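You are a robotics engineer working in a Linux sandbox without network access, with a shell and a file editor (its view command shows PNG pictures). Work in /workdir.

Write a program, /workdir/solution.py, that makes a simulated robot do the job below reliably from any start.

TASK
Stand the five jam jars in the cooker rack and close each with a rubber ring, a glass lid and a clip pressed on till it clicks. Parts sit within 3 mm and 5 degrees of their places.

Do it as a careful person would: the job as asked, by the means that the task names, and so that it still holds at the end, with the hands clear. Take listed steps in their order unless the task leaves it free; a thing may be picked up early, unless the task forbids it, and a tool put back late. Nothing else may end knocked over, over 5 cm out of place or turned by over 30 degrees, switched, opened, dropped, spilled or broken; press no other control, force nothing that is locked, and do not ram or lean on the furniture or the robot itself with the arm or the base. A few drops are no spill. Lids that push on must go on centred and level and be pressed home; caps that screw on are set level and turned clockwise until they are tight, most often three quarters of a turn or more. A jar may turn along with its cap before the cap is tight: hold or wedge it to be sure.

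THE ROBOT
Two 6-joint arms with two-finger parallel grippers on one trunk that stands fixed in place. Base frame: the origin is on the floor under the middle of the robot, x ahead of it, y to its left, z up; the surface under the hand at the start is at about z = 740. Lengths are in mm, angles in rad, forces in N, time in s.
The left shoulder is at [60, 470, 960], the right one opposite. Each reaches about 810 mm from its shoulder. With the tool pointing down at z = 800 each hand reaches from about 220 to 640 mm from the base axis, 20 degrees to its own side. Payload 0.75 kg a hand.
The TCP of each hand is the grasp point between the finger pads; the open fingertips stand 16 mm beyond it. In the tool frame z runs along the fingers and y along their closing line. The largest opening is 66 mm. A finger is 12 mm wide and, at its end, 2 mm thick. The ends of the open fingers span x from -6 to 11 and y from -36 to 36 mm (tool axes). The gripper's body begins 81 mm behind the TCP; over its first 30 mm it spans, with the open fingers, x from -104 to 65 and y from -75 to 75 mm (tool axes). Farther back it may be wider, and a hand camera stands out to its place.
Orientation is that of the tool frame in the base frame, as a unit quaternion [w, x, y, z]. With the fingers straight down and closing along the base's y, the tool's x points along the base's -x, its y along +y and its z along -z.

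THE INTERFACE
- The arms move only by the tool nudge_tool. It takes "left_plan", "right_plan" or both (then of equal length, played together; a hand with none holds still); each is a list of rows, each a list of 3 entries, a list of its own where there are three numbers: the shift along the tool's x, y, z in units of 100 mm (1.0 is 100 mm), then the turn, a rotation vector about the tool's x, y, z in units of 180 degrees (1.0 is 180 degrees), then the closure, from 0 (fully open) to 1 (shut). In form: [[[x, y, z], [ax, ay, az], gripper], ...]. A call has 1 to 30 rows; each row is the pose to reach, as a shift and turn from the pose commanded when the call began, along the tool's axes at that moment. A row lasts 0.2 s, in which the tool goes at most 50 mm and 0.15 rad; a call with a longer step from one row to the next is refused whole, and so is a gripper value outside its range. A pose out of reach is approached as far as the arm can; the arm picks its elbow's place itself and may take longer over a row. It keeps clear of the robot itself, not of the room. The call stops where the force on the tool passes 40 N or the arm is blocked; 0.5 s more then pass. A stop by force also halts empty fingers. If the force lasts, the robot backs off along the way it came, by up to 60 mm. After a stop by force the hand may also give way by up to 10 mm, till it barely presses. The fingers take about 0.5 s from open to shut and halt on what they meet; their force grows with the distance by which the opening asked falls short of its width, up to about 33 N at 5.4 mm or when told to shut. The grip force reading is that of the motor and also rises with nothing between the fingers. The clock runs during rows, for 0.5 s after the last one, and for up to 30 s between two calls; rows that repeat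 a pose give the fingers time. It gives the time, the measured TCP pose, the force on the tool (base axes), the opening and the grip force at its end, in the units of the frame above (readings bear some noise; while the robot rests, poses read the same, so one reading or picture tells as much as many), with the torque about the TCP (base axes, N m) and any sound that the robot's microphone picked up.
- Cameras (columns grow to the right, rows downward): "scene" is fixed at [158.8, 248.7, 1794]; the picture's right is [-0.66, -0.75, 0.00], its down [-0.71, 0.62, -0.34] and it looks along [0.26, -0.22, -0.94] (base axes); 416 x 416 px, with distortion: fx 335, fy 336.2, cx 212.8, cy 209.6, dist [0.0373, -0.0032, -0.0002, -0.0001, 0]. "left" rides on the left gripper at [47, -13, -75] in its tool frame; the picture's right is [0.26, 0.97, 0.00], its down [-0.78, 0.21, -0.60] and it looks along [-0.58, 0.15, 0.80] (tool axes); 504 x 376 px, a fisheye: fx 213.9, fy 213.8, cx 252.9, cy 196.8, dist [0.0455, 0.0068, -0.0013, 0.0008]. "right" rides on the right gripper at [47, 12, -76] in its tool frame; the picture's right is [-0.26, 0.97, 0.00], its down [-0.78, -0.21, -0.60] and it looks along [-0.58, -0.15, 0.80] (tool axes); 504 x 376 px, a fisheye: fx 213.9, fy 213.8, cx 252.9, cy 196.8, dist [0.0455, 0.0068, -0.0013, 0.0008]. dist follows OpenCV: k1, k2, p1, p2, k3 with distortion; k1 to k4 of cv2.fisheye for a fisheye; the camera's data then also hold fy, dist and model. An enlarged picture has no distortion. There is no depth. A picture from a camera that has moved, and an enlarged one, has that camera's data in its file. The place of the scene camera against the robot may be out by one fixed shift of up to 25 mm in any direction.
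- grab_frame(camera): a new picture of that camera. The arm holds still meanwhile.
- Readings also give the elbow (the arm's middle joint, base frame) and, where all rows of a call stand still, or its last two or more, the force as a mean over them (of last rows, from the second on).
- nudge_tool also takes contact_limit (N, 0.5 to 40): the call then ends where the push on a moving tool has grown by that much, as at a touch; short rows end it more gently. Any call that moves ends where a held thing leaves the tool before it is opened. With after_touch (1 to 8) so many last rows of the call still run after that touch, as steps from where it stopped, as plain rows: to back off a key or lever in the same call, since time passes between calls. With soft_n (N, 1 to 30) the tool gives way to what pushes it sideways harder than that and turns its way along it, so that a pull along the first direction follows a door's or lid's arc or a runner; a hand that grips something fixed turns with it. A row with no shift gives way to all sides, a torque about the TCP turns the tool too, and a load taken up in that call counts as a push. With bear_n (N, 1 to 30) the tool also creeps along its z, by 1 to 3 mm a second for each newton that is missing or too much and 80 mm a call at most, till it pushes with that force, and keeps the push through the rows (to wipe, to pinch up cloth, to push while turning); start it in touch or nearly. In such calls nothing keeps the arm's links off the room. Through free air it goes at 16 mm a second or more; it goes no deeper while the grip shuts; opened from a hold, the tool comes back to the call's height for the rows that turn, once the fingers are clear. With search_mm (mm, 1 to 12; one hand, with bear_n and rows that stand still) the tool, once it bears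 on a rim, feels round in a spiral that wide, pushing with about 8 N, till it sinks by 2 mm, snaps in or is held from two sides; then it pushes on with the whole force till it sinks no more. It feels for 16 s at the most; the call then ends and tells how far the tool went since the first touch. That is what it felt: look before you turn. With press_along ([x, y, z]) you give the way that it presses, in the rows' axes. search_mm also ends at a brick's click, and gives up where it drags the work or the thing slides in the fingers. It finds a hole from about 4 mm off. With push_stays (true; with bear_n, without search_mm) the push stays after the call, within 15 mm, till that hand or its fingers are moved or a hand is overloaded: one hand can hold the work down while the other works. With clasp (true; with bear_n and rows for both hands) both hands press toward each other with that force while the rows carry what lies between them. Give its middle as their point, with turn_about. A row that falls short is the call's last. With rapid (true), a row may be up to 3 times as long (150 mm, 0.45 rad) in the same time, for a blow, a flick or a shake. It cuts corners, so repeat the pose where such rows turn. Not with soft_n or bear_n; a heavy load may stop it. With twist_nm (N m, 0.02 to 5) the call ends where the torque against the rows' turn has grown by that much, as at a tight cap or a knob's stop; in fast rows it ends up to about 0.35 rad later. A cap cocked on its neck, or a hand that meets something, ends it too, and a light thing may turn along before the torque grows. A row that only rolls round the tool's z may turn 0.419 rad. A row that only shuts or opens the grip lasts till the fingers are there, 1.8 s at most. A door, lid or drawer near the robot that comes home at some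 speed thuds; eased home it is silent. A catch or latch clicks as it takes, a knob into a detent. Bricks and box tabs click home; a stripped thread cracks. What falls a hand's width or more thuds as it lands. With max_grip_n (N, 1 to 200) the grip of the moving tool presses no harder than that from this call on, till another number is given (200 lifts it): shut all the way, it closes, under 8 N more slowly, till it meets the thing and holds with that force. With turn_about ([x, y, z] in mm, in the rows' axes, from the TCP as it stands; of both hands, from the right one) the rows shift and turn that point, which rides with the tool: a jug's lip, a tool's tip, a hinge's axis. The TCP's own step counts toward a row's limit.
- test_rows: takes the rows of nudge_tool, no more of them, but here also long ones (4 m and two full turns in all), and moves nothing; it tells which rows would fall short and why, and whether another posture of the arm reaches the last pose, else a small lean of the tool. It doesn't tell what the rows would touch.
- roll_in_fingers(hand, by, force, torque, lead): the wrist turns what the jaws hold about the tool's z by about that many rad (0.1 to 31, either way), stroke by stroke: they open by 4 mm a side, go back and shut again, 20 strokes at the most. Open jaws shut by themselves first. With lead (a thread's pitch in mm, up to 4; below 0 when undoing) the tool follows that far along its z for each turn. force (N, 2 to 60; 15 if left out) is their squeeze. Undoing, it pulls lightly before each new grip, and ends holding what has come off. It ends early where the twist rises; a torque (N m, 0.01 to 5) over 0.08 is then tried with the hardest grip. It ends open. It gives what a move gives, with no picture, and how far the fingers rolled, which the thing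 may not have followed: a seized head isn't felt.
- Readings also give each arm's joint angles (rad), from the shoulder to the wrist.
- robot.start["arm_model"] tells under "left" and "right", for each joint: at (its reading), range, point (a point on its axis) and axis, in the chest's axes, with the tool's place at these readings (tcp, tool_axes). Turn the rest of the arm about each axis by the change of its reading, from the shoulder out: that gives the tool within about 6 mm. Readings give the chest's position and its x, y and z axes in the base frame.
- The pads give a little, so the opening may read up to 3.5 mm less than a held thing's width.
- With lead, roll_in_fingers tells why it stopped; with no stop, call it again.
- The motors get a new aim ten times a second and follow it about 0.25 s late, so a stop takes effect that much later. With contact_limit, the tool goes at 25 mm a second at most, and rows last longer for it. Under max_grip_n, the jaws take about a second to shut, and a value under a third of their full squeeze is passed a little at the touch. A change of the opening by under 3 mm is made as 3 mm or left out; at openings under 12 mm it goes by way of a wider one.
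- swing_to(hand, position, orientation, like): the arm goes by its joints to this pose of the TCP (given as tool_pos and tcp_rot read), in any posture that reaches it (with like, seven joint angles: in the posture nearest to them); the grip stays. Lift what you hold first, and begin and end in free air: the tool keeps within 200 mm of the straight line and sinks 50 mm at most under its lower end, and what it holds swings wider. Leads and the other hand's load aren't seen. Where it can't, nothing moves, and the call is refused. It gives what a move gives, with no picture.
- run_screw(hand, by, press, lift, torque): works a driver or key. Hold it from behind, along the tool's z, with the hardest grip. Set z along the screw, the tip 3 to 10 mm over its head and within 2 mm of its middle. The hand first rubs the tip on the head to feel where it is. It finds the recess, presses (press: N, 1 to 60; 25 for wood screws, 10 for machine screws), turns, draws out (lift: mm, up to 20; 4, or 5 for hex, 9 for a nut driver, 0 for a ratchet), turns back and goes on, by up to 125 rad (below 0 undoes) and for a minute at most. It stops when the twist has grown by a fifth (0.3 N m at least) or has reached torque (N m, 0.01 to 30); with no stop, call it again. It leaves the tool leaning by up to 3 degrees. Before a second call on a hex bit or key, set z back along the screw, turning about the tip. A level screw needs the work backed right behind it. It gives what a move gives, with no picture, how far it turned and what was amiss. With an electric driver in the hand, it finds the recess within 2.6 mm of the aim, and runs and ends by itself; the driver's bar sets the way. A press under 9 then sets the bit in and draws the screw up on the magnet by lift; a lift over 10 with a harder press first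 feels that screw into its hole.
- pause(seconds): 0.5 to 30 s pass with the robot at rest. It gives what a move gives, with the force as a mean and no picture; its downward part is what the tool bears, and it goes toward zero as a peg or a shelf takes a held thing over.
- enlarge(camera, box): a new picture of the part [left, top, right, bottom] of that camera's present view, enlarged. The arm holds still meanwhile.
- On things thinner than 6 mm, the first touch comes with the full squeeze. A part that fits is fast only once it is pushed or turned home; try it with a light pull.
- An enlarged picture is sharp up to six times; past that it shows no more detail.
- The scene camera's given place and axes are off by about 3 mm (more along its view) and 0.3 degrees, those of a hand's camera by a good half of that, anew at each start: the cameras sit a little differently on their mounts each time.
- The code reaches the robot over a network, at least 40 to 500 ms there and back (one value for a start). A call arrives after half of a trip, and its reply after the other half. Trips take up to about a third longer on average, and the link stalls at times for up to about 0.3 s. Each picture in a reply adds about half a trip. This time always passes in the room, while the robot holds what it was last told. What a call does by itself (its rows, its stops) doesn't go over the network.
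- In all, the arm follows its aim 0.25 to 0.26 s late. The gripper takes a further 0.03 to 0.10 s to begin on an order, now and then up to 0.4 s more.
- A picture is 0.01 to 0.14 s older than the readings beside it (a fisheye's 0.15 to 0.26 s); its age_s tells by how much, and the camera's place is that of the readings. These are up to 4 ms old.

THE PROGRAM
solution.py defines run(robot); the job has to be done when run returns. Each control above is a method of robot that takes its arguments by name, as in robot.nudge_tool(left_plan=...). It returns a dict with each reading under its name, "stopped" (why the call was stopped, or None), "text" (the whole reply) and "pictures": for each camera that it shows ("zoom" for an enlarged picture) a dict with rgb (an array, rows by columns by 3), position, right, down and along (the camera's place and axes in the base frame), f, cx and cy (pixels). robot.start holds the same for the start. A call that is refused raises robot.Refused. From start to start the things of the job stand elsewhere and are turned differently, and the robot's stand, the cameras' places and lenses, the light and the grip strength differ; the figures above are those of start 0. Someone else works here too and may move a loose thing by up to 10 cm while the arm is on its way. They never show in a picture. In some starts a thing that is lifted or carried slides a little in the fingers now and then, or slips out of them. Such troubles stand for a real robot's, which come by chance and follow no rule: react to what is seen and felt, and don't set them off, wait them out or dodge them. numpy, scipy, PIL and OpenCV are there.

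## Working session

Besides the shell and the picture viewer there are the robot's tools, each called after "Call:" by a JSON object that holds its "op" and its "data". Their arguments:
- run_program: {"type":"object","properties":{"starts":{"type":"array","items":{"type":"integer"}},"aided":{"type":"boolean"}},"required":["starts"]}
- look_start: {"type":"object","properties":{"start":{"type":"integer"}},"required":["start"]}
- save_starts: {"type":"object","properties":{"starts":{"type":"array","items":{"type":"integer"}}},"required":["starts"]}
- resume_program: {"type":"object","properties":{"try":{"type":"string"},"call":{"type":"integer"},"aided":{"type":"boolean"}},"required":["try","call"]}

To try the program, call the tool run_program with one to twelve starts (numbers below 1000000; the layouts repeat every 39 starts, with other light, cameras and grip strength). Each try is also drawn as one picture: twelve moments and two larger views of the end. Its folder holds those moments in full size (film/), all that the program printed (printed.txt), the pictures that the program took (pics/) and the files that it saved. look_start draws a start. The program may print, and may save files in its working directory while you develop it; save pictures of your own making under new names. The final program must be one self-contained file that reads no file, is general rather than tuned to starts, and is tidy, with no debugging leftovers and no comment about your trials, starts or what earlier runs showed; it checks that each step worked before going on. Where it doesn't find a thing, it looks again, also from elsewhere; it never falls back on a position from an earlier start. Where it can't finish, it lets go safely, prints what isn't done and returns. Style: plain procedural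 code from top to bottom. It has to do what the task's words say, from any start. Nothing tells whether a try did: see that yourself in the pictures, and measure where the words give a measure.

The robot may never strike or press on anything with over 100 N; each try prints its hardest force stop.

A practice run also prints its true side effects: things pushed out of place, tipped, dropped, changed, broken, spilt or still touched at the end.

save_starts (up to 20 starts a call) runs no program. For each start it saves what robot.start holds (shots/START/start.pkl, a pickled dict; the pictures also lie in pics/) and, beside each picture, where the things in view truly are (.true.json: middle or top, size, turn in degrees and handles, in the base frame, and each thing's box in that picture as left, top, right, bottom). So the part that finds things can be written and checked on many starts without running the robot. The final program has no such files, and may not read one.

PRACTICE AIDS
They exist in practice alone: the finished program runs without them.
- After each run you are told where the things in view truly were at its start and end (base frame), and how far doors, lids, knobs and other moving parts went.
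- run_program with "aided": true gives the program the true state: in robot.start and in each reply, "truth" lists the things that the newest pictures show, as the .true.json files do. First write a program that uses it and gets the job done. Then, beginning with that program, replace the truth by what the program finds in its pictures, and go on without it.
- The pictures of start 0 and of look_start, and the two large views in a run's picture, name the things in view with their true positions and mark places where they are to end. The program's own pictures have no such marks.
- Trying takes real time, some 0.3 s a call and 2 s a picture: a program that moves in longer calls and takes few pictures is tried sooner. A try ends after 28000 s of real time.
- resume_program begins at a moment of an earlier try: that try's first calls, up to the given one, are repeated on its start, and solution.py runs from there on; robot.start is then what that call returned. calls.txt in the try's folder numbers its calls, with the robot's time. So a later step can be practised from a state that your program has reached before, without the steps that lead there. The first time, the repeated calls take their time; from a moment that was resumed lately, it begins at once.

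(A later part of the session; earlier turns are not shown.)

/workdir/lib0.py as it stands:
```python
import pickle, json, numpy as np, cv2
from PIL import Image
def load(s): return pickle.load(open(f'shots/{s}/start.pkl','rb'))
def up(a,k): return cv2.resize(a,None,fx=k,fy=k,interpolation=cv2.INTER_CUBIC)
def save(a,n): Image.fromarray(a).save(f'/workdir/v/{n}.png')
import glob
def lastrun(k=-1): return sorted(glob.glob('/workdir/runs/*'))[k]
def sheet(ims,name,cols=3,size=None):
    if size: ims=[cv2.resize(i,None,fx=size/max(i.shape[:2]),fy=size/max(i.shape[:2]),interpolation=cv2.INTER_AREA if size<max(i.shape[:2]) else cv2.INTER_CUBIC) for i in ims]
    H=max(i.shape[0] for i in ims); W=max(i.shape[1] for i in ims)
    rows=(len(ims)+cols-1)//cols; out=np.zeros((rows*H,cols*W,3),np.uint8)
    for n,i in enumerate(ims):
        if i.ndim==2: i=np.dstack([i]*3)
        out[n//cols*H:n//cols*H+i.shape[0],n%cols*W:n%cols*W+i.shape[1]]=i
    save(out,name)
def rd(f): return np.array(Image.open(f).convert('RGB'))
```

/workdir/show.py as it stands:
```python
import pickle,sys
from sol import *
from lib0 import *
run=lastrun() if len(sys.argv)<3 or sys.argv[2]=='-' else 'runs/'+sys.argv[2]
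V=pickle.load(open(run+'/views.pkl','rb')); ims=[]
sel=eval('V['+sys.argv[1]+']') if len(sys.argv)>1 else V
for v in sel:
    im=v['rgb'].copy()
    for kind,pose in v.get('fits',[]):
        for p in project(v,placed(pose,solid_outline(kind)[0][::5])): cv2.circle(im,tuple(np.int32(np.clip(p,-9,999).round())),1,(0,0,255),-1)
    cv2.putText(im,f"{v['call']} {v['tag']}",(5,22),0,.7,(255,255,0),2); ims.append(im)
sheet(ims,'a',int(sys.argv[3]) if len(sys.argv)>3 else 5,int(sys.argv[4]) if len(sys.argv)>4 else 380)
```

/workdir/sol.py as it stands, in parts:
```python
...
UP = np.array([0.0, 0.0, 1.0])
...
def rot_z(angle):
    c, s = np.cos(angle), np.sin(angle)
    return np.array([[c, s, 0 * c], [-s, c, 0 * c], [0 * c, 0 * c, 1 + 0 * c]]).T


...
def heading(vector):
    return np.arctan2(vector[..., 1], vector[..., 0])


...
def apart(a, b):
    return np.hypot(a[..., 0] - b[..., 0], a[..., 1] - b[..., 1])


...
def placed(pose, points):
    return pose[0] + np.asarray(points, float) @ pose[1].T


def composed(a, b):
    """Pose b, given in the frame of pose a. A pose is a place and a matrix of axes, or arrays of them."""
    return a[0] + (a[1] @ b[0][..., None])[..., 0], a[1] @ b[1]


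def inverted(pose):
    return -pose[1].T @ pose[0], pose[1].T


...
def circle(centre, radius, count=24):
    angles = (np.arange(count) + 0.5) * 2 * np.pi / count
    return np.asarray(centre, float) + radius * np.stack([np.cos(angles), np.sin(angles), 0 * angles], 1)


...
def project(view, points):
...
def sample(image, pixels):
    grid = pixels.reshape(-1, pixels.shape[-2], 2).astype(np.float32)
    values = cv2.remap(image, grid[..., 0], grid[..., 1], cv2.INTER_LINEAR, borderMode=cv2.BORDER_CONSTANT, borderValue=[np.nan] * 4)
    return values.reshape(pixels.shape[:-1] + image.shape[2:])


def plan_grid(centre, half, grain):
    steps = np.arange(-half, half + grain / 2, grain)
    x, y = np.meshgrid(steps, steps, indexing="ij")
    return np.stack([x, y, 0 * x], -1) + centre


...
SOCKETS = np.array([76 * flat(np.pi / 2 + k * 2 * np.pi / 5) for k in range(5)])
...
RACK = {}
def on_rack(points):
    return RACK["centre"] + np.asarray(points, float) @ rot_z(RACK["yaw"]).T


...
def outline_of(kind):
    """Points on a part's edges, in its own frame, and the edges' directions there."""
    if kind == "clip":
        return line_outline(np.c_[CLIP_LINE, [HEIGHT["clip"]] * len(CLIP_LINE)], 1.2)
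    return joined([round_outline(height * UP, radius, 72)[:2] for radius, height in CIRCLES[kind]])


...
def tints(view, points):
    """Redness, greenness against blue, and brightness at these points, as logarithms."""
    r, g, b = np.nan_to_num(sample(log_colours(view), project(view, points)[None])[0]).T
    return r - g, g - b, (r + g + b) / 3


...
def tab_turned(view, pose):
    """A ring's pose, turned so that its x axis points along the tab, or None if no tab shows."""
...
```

```bash
cd /workdir; cut -c1-130 runs/021_start6/out.txt | grep -v TEXT; python3 show.py : - 6 260
```

```text
[278] resumed /workdir/runs/019_start6/state_278.pkl
[281] --- 0,200,1,6
[285]   sight ring 0.96 [ 1.1  0.7 -0.6] deg [  0.   0. 133.]
[285] tab -164.66
[293] miss [-0.3  0.2 -0.5]
[294] grip 12.3 33.2
[294] lifted [0. 0. 0.] 12.3 33.2 [-1.4 -0.4  1.2]
[295]   held ring 0.4 [1.1 0.7 0.8] deg [-1.6 -0.2 -0. ]
[296] lifted [-1.2 -0.2  2.8] 12.3 32.8 [ 2.5  0.8 -3.3]
[297]   held ring 0.36 [1.9 1.2 0.4] deg [-2.  -0.5 -0. ]
[298] lifted [0.2 0.7 7.1] 12.3 33.2 [ 3.3  2.1 -3.1]
[299]   held ring 0.43 [ 4.  -1.9 -0.2] deg [ 1.4  0.3 -0. ]
[300] lifted [-0.8  0.9 12.9] 12.3 32.6 [ 1.2  0.2 -3.6]
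[301]   held ring 0.34 [ 1.4 -2.2  1.1] deg [ 1.2  0.6 -0. ]
[302] lifted [-0.   0.6 24. ] 12.3 33.5 [ 2.3  1.1 -2. ]
[303]   held ring 0.38 [ 2.5 -1.   0.1] deg [1.  0.2 0. ]
[311] --- 0,3,0,6
[316]   sight ring 0.96 [ 0.5 -0.2 -0.6] deg [  -0.   -0. -171.]
[316] tab 150.09
[321] miss [-0.4  0.3 -1.8]
[322] grip 55.7 5.4
[322] lifted [0. 0. 0.] 55.7 5.4 [-3.3 -1.4  1.5]
[323]   held ring 0.98 [-0.5  0.3  0.1] deg [-0.2  0.  -0. ]
[323]      in tool [ 4.8 -0.1  8.6]
[324] lifted [-0.8 -0.5  0.8] 55.7 5.6 [ 2.5  1.1 -3.1]
[325]   held ring 0.97 [-0.6  0.3  0.2] deg [ 0.1  0.2 -0. ]
[325]      in tool [ 4.9 -0.1  8.4]
[326] lifted [0.8 1.2 9.5] 54.3 2.8 [ 3.3  1.7 -2.4]
[327]   held ring 0.98 [-0.1  0.4 -6.4] deg [ 0.4 -0.2 -0. ]
[327]      in tool [ 7.2 -0.2 14.7]
[328] STOP stopped in row 4 (right hand): the held thing left the tool; the commanded pose is now the measured one
[328] lifted [ 0.2  0.2 15.6] 39.5 0.0 [ 0.9  1.2 -0.6]
[329]   held ring 0.33 [-0.6  4.  -3.6] deg [ 1.7 -1.5  0.1]
[330] lifted [ 4.1  0.5 35.5] 0.0 25.9 [ 0.4  0.1 -3. ]
[331]   held ring 0.37 [2.2 1.4 0.3] deg [5.  8.7 0.3]
[334] --- 0,200,0,6
[339]   sight ring 0.98 [ 0.6 -0.5 -0.5] deg [  0.   0. 151.]
[339] tab 172.57
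[345] miss [ 1.  -0.9 -0.6]
[346] grip 54.6 33.5
[346] lifted [0. 0. 0.] 54.6 33.5 [-4.8 -3.   1. ]
[347]   held ring 0.99 [ 0.6 -1.   0.4] deg [-0.7 -0.1 -0. ]
[347]      in tool [ 5.  -0.1  9.2]
[348] lifted [-0.4 -0.   0.6] 54.6 32.5 [ 6.4  4.3 -2.4]
[349]   held ring 0.99 [ 0.5 -1.   0.6] deg [-0.3 -0.1 -0. ]
[349]      in tool [ 5.  -0.1  9. ]
[350] lifted [-0.3  0.2  6.5] 53.8 32.9 [ 6.3  4.1 -2.5]
[351]   held ring 0.97 [ 0.3 -1.3 -3.1] deg [ 0.5  0.  -0. ]
[351]      in tool [ 6.9 -0.2 12.2]
[352] lifted [-0.3 -0.5 13.1] 23.8 31.9 [ 2.7  1.5 -2.6]
[353]   held ring 0.35 [-2.  -0.6 -6.1] deg [ 6.   1.5 -0.2]
[354] lifted [-0.  -0.4 24.3] 23.8 32.4 [ 3.4  1.5 -1.7]
[355]   held ring 0.42 [4.8 1.4 6.2] deg [-0.4  3.5 -0. ]
[365] --- 54,200,0,6
[370]   sight ring 0.96 [11.  -5.5 -0.4] deg [  -0.   -0. -151.]
[370] tab 128.08
[376] miss [-0.6  0.1  0.9]
[377] grip 54.3 2.5
[377] lifted [0. 0. 0.] 54.3 2.5 [-4.4 -2.1  2.4]
[378]   held ring 0.97 [-0.2  0.2 -0.2] deg [ 0.  -0.1 -0. ]
[378]      in tool [ 4.9 -0.1 11.2]
[379] lifted [-0.7  0.5  4. ] 53.8 1.3 [ 1.8  0.8 -2.6]
[380]   held ring 0.97 [ 0.1  0.2 -1.2] deg [-0.3 -0.5 -0. ]
[380]      in tool [ 5.  -0.1 12.3]
[381] lifted [1.  0.2 7.4] 53.8 0.1 [ 4.7  1.4 -1.9]
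[382]   held ring 0.97 [ 0.3  0.2 -6.8] deg [-2.7 -0.9  0.1]
[382]      in tool [ 7.2 -0.1 17.5]
[383] lifted [ 0.8  1.7 16. ] 53.5 0.0 [ 6.   2.8 -2.7]
[384]   held ring 0.21 [-1.9 -2.4  0.7] deg [ 0.6 -5.1 -0.1]
[385] lifted [ 1.6 -0.3 28.4] 53.5 0.0 [ 0.   0.1 -3. ]
[386]   held ring 0.16 [ 3.3 -1.   4.1] deg [-1.5  4.5 -0.1]
[389] --- 54,200,0,2
[394]   sight ring 0.96 [ 7.4 -5.9 -0.7] deg [  0.   0. 165.]
[394] tab -179.78
[402] miss [-0.6  0.3 -1.9]
[403] grip 55.2 5.7
[403] lifted [0. 0. 0.] 55.2 5.7 [-2.4 -0.6  1.4]
[404]   held ring 0.97 [-0.   0.1  0.3] deg [0.3 0.4 0. ]
[404]      in tool [ 5.2 -0.1 12.1]
[405] STOP stopped in row 4 (right hand): the held thing left the tool; the commanded pose is now the measured one
[405] lifted [ 1.  -0.6  4.6] 55.2 5.2 [ 4.6  1.3 -2.5]
[406]   held ring 0.98 [ 0.   0.1 -1.5] deg [ 0.7 -0.1  0. ]
[406]      in tool [ 5.9 -0.1 13.7]
[407] STOP stopped in row 3 (right hand): the held thing left the tool; the commanded pose is now the measured one
[407] lifted [ 6.1  0.7 23.8] 53.5 0.0 [-0.1 -0.5  0.1]
[408]   held ring 0.16 [ 1.7 -1.6  4.9] deg [2.6 4.9 0.1]
[409] lifted [ 4.9  0.9 23.4] 53.5 0.1 [ 0.2 -0.4  0.8]
[410]   held ring 0.18 [ 2.  -1.4  5.8] deg [2.5 4.5 0.1]
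[411] lifted [ 2.5  0.9 34.2] 53.5 0.1 [-0.9 -0.5 -2.1]
[412]   held ring 0.17 [ 0.2 -2.4  2.8] deg [-0.4  3.8 -0.1]
[415] real 179.34 cpu 2.93
```

View /workdir/v/a.png

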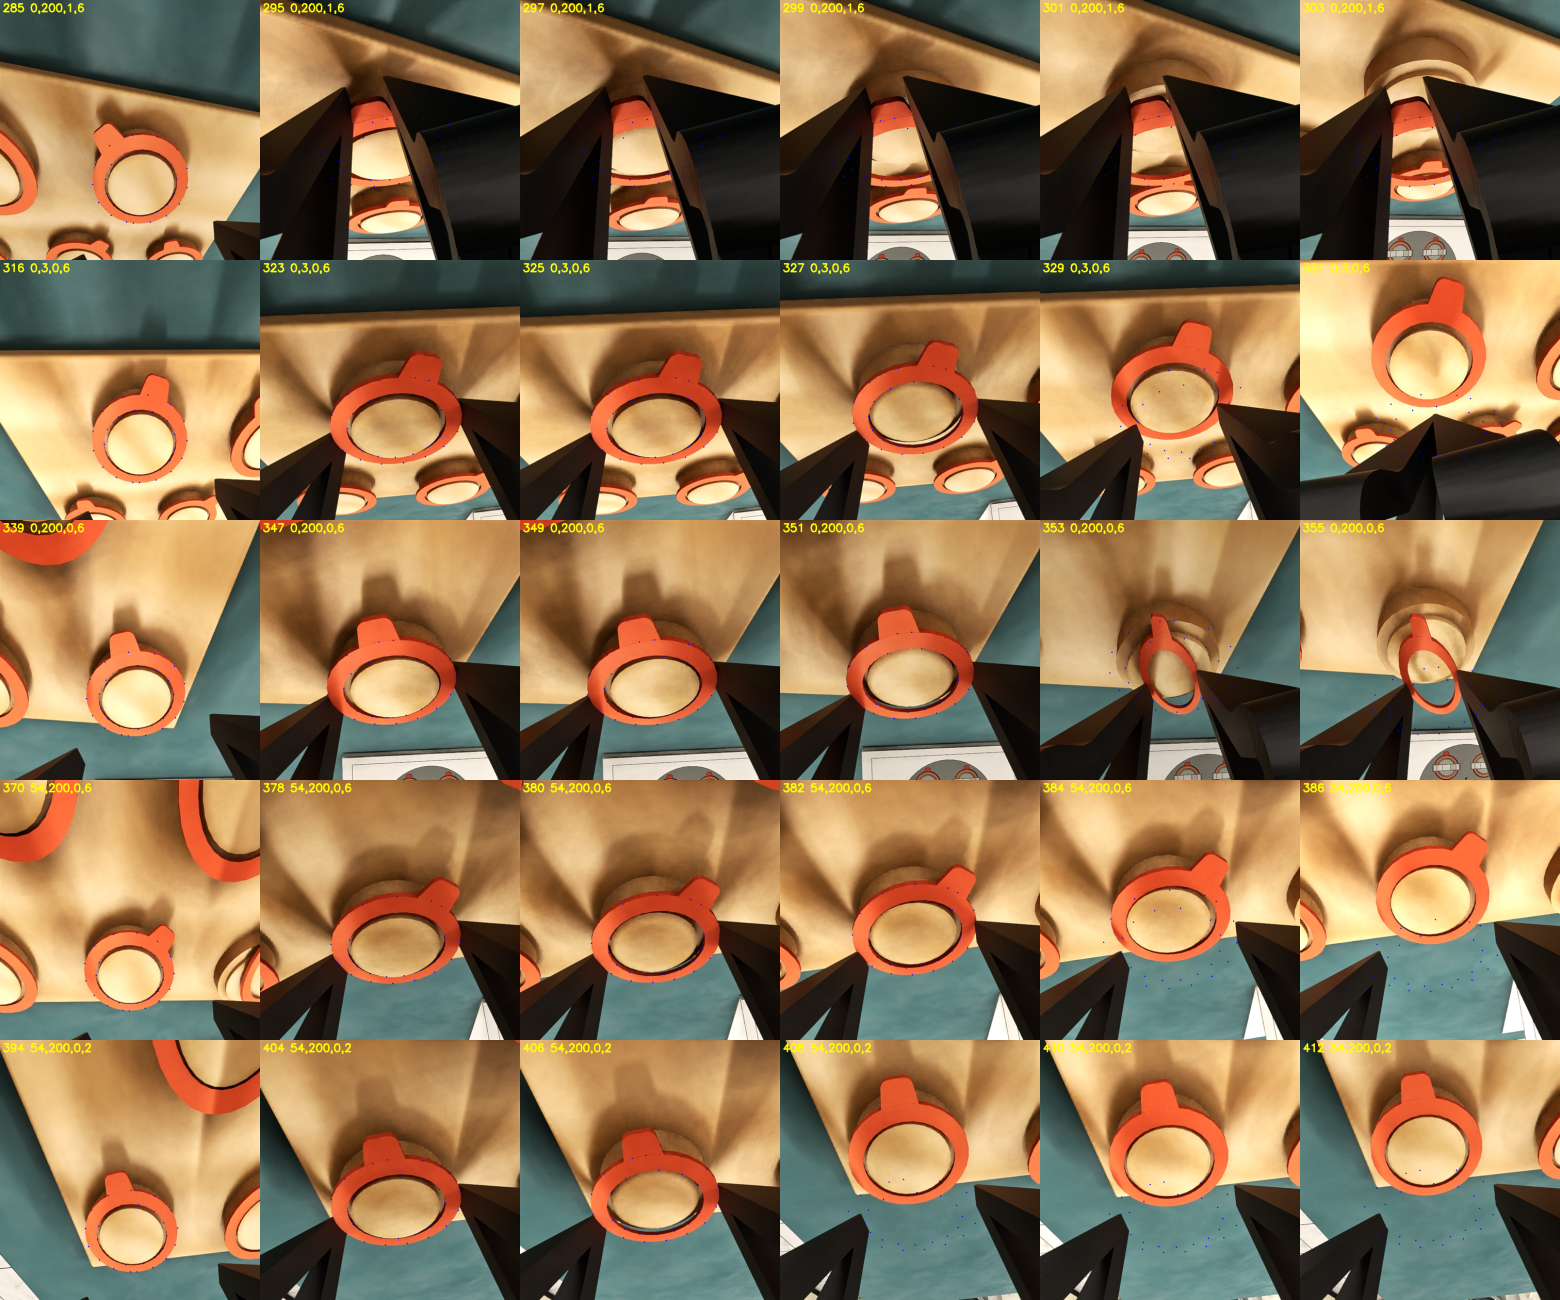

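```bash
cd /workdir; python3 - <<'E'
import json,glob,pickle
from sol import *
from lib0 import *
np.set_printoptions(precision=1,suppress=True,linewidth=200)
for s in range(20):
    T={}
    for f in glob.glob(f'shots/{s}/**/*.true.json',recursive=True):
        d=json.load(open(f)); d=d if isinstance(d,list) else d.get('things',d)
        for t in d:
            if t['name']=='rubber ring': T[tuple(np.round(t['centre']))]=t['yaw']
    print(s,[(int(k[0]),int(k[1]),int(v)) for k,v in T.items()])
V=pickle.load(open('runs/021_start6/views.pkl','rb')); ims=[]
for v in V:
    if v['call'] in (285,316,339,394):
        pose=tab_turned(v,v['fits'][0][1])
        g=placed(pose,plan_grid(np.array([25.,0,2]),20,.1))
        im=np.nan_to_num(sample(v['rgb'].astype(np.float32),project(v,g))).astype(np.uint8)
        for k in range(0,401,50): im[k,::4]=(0,0,255); im[::4,k]=(0,0,255)
        ims.append(im)
sheet(ims,'a',4,400)
E
```

```text
0 [(592, -232, -72), (590, -315, -127), (586, -403, -87), (512, -274, -52), (509, -356, -107)]
1 [(587, -242, -66), (593, -324, -121), (599, -413, -81), (512, -292, -46), (517, -374, -101)]
2 [(571, -211, -71), (571, -293, -126), (569, -382, -86), (493, -254, -51), (491, -337, -106)]
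3 [(643, -162, -70), (644, -244, -125), (644, -333, -85), (565, -207, -50), (565, -289, -105)]
4 [(547, -236, -78), (535, -318, -133), (522, -405, -93), (463, -269, -58), (450, -350, -113)]
5 [(594, -294, -70), (594, -376, -125), (593, -465, -85), (516, -338, -50), (514, -420, -105)]
6 [(605, -162, -68), (609, -244, -123), (612, -333, -83), (528, -210, -48), (531, -292, -103)]
7 [(590, -125, -71), (590, -207, -126), (589, -296, -86), (512, -168, -51), (510, -251, -106)]
8 [(647, -231, -71), (647, -314, -126), (645, -402, -86), (569, -275, -51), (567, -357, -106)]
9 [(605, -88, -72), (603, -170, -127), (599, -259, -87), (526, -129, -52), (522, -211, -107)]
10 [(599, -178, -66), (605, -260, -121), (611, -349, -81), (524, -228, -46), (529, -310, -101)]
11 [(615, -186, -69), (617, -268, -124), (617, -357, -84), (537, -231, -49), (538, -314, -104)]
12 [(648, -197, -66), (654, -279, -121), (659, -367, -81), (573, -246, -46), (577, -328, -101)]
13 [(599, -239, -67), (603, -321, -122), (606, -410, -82), (522, -287, -47), (526, -369, -102)]
14 [(593, -240, -64), (602, -321, -119), (611, -410, -79), (519, -292, -44), (527, -374, -99)]
15 [(583, -249, -73), (579, -332, -128), (574, -420, -88), (502, -290, -53), (498, -372, -108)]
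16 [(594, -249, -66), (600, -331, -121), (605, -419, -81), (519, -298, -46), (523, -380, -101)]
17 [(535, -315, -72), (532, -398, -127), (528, -486, -87), (455, -356, -52), (450, -439, -107)]
18 [(589, -180, -70), (590, -263, -125), (589, -351, -85), (511, -225, -50), (510, -307, -105)]
19 [(593, -207, -70), (593, -289, -125), (593, -378, -85), (514, -251, -50), (514, -334, -105)]Traceback (most recent call last):
  File "<stdin>", line 16, in <module>
  File "/workdir/sol.py", line 67, in placed
    return pose[0] + np.asarray(points, float) @ pose[1].T
           ~~~~^^^
TypeError: 'NoneType' object is not subscriptable
```

View /workdir/v/a.png

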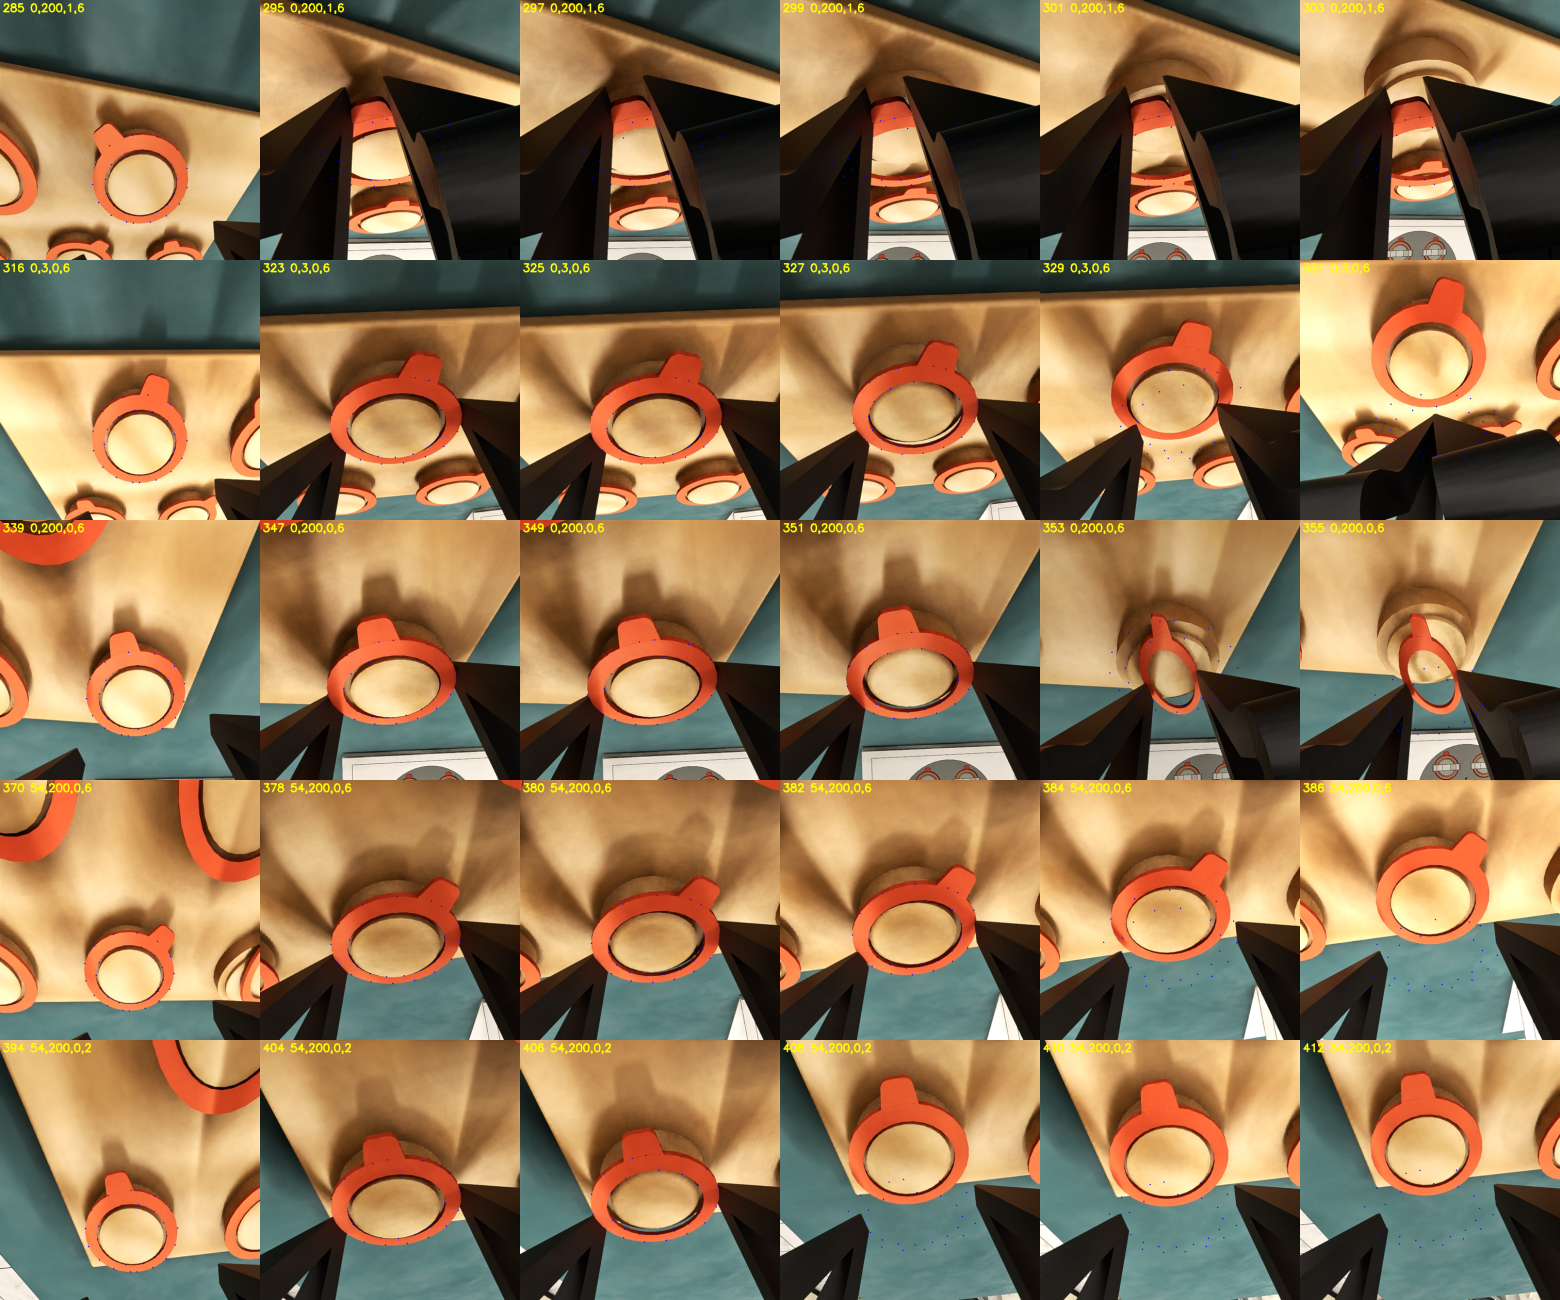

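```bash
cd /workdir; python3 - <<'E'
import json,glob,pickle
from sol import *
from lib0 import *
np.set_printoptions(precision=2,suppress=True,linewidth=200)
V=pickle.load(open('runs/021_start6/views.pkl','rb')); ims=[]
for v in V:
    if v['call'] in (285,316,339,394):
        pose=v['fits'][0][1]
        outward = circle(0 * UP, 1, 180)
        red = np.mean([tints(v, placed(pose, 2 * UP + r * outward))[0] for r in (31, 32.5, 34)], 0)
        orange = np.median(tints(v, placed(pose, circle(2 * UP, 24.6)))[0])
        print(v['call'],orange,red[::6], tab_turned(v,pose) is None)
        k=np.argmax(np.convolve(np.r_[red,red][:188],np.ones(9),'valid'))+4
        pose=(pose[0],pose[1]@rot_z(heading(outward[k%180])))
        g=placed(pose,plan_grid(np.array([25.,0,2]),20,.1))
        im=np.nan_to_num(sample(v['rgb'].astype(np.float32),project(v,g))).astype(np.uint8)
        for k in range(0,401,50): im[k,::4]=(0,0,255); im[::4,k]=(0,0,255)
        ims.append(im)
sheet(ims,'a',4,400)
E
```

```text
285 0.6413071 [0.13 0.13 0.13 0.13 0.13 0.15 0.17 0.16 0.15 0.14 0.15 0.18 0.3  0.37 0.38 0.38 0.42 0.43 0.6  0.61 0.27 0.2  0.2  0.19 0.17 0.16 0.15 0.14 0.13 0.12] False
316 0.5860541 [0.02 0.03 0.03 0.03 0.05 0.08 0.12 0.15 0.17 0.16 0.13 0.17 0.3  0.38 0.76 0.75 0.41 0.4  0.37 0.27 0.15 0.2  0.2  0.19 0.17 0.11 0.06 0.04 0.02 0.01] True
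339 0.5426457 [-0.29 -0.28 -0.27 -0.26 -0.26 -0.1  -0.2  -0.23 -0.22 -0.21 -0.09  0.22  0.33  0.36  0.37  0.38  0.45  0.59  0.54  0.42  0.33  0.23  0.17  0.14  0.1   0.13 -0.21 -0.25 -0.27 -0.29] False
394 0.6273954 [-0.25 -0.28 -0.24 -0.25 -0.25  0.08  0.16  0.14  0.13  0.14  0.15  0.25  0.38  0.4   0.4   0.76  0.78  0.45  0.43  0.3   0.16  0.05 -0.09 -0.1  -0.03  0.14 -0.23 -0.29 -0.26 -0.26] True
```

View /workdir/v/a.png

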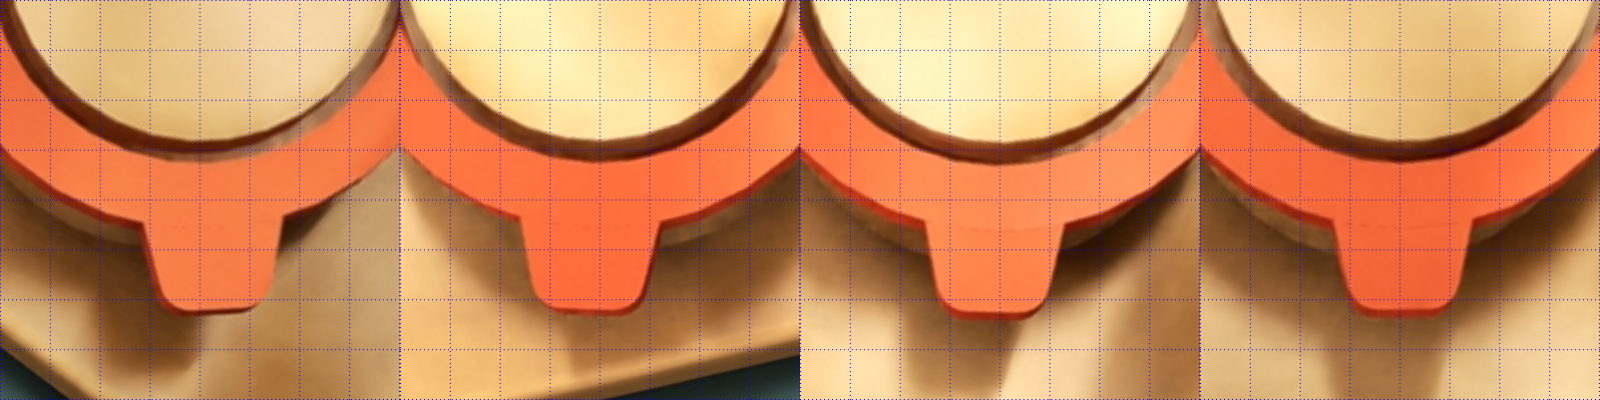

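```bash
cd /workdir; python3 - <<'E'
import json,glob,pickle
from sol import *
from lib0 import *
np.set_printoptions(precision=2,suppress=True,linewidth=200)
V=pickle.load(open('runs/021_start6/views.pkl','rb')); ims=[]
W={v['call']:v for v in V}
pose=tab_turned(W[285],W[285]['fits'][0][1])
held=composed(inverted(W[295]['tool']),pose); print(held, placed(held,[32,0,1]))
for c in (295,303):
    v=W[c]; im=v['rgb'].copy(); print(im.shape,v['f'])
    for p in project(v,placed(composed(v['tool'],held),outline_of('ring')[0])): cv2.circle(im,tuple(np.int32(p.round())),1,(0,0,255),-1)
    ims.append(im)
sheet(ims,'a',2,640)
E
```

```text
(array([-26.24,   1.35,  25.54]), array([[ 0.9 , -0.  , -0.43],
       [-0.  , -1.  ,  0.  ],
       [-0.43, -0.  , -0.9 ]])) [ 2.28  1.22 11.  ]
(504, 504, 3) 611.1
(504, 504, 3) 611.1
```

View /workdir/v/a.png

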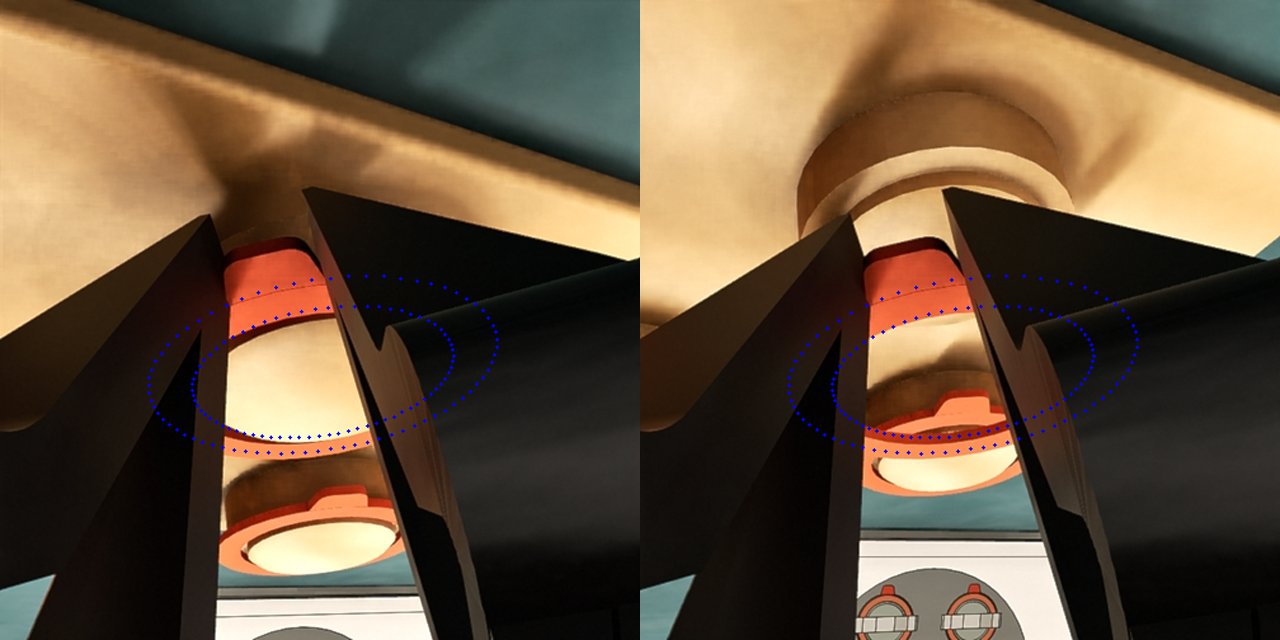

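```bash
cd /workdir; python3 - <<'E'
import json,glob,pickle
from sol import *
from lib0 import *
np.set_printoptions(precision=2,suppress=True,linewidth=200)
V=pickle.load(open('runs/019_start6/views.pkl','rb')); ims=[]
W={v['call']:v for v in V}; RACK.update(V[0]['rack'])
for c in (157,212,269):
    v=W[c]; p=v['fits'][1][1][0]; S=on_rack(SOCKETS); s=S[apart(S,p).argmin()]
    g=plan_grid(s+16*UP,35,.14)
    im=np.nan_to_num(sample(v['rgb'].astype(np.float32),project(v,g))).astype(np.uint8)
    for r,col in ((27.4,(0,0,255)),(28.6,(255,0,0))):
        for q in circle(0*UP,r,60): cv2.circle(im,(int(round((q[1]+35)/.14)),int(round((q[0]+35)/.14))),1,col,-1)
    ims.append(im); print(v['place']-s)
sheet(ims,'a',3,500)
E
```

```text
[-78.03  27.21 144.62]
[-64.92  21.13 161.21]
[-90.2  -15.2  136.52]
```

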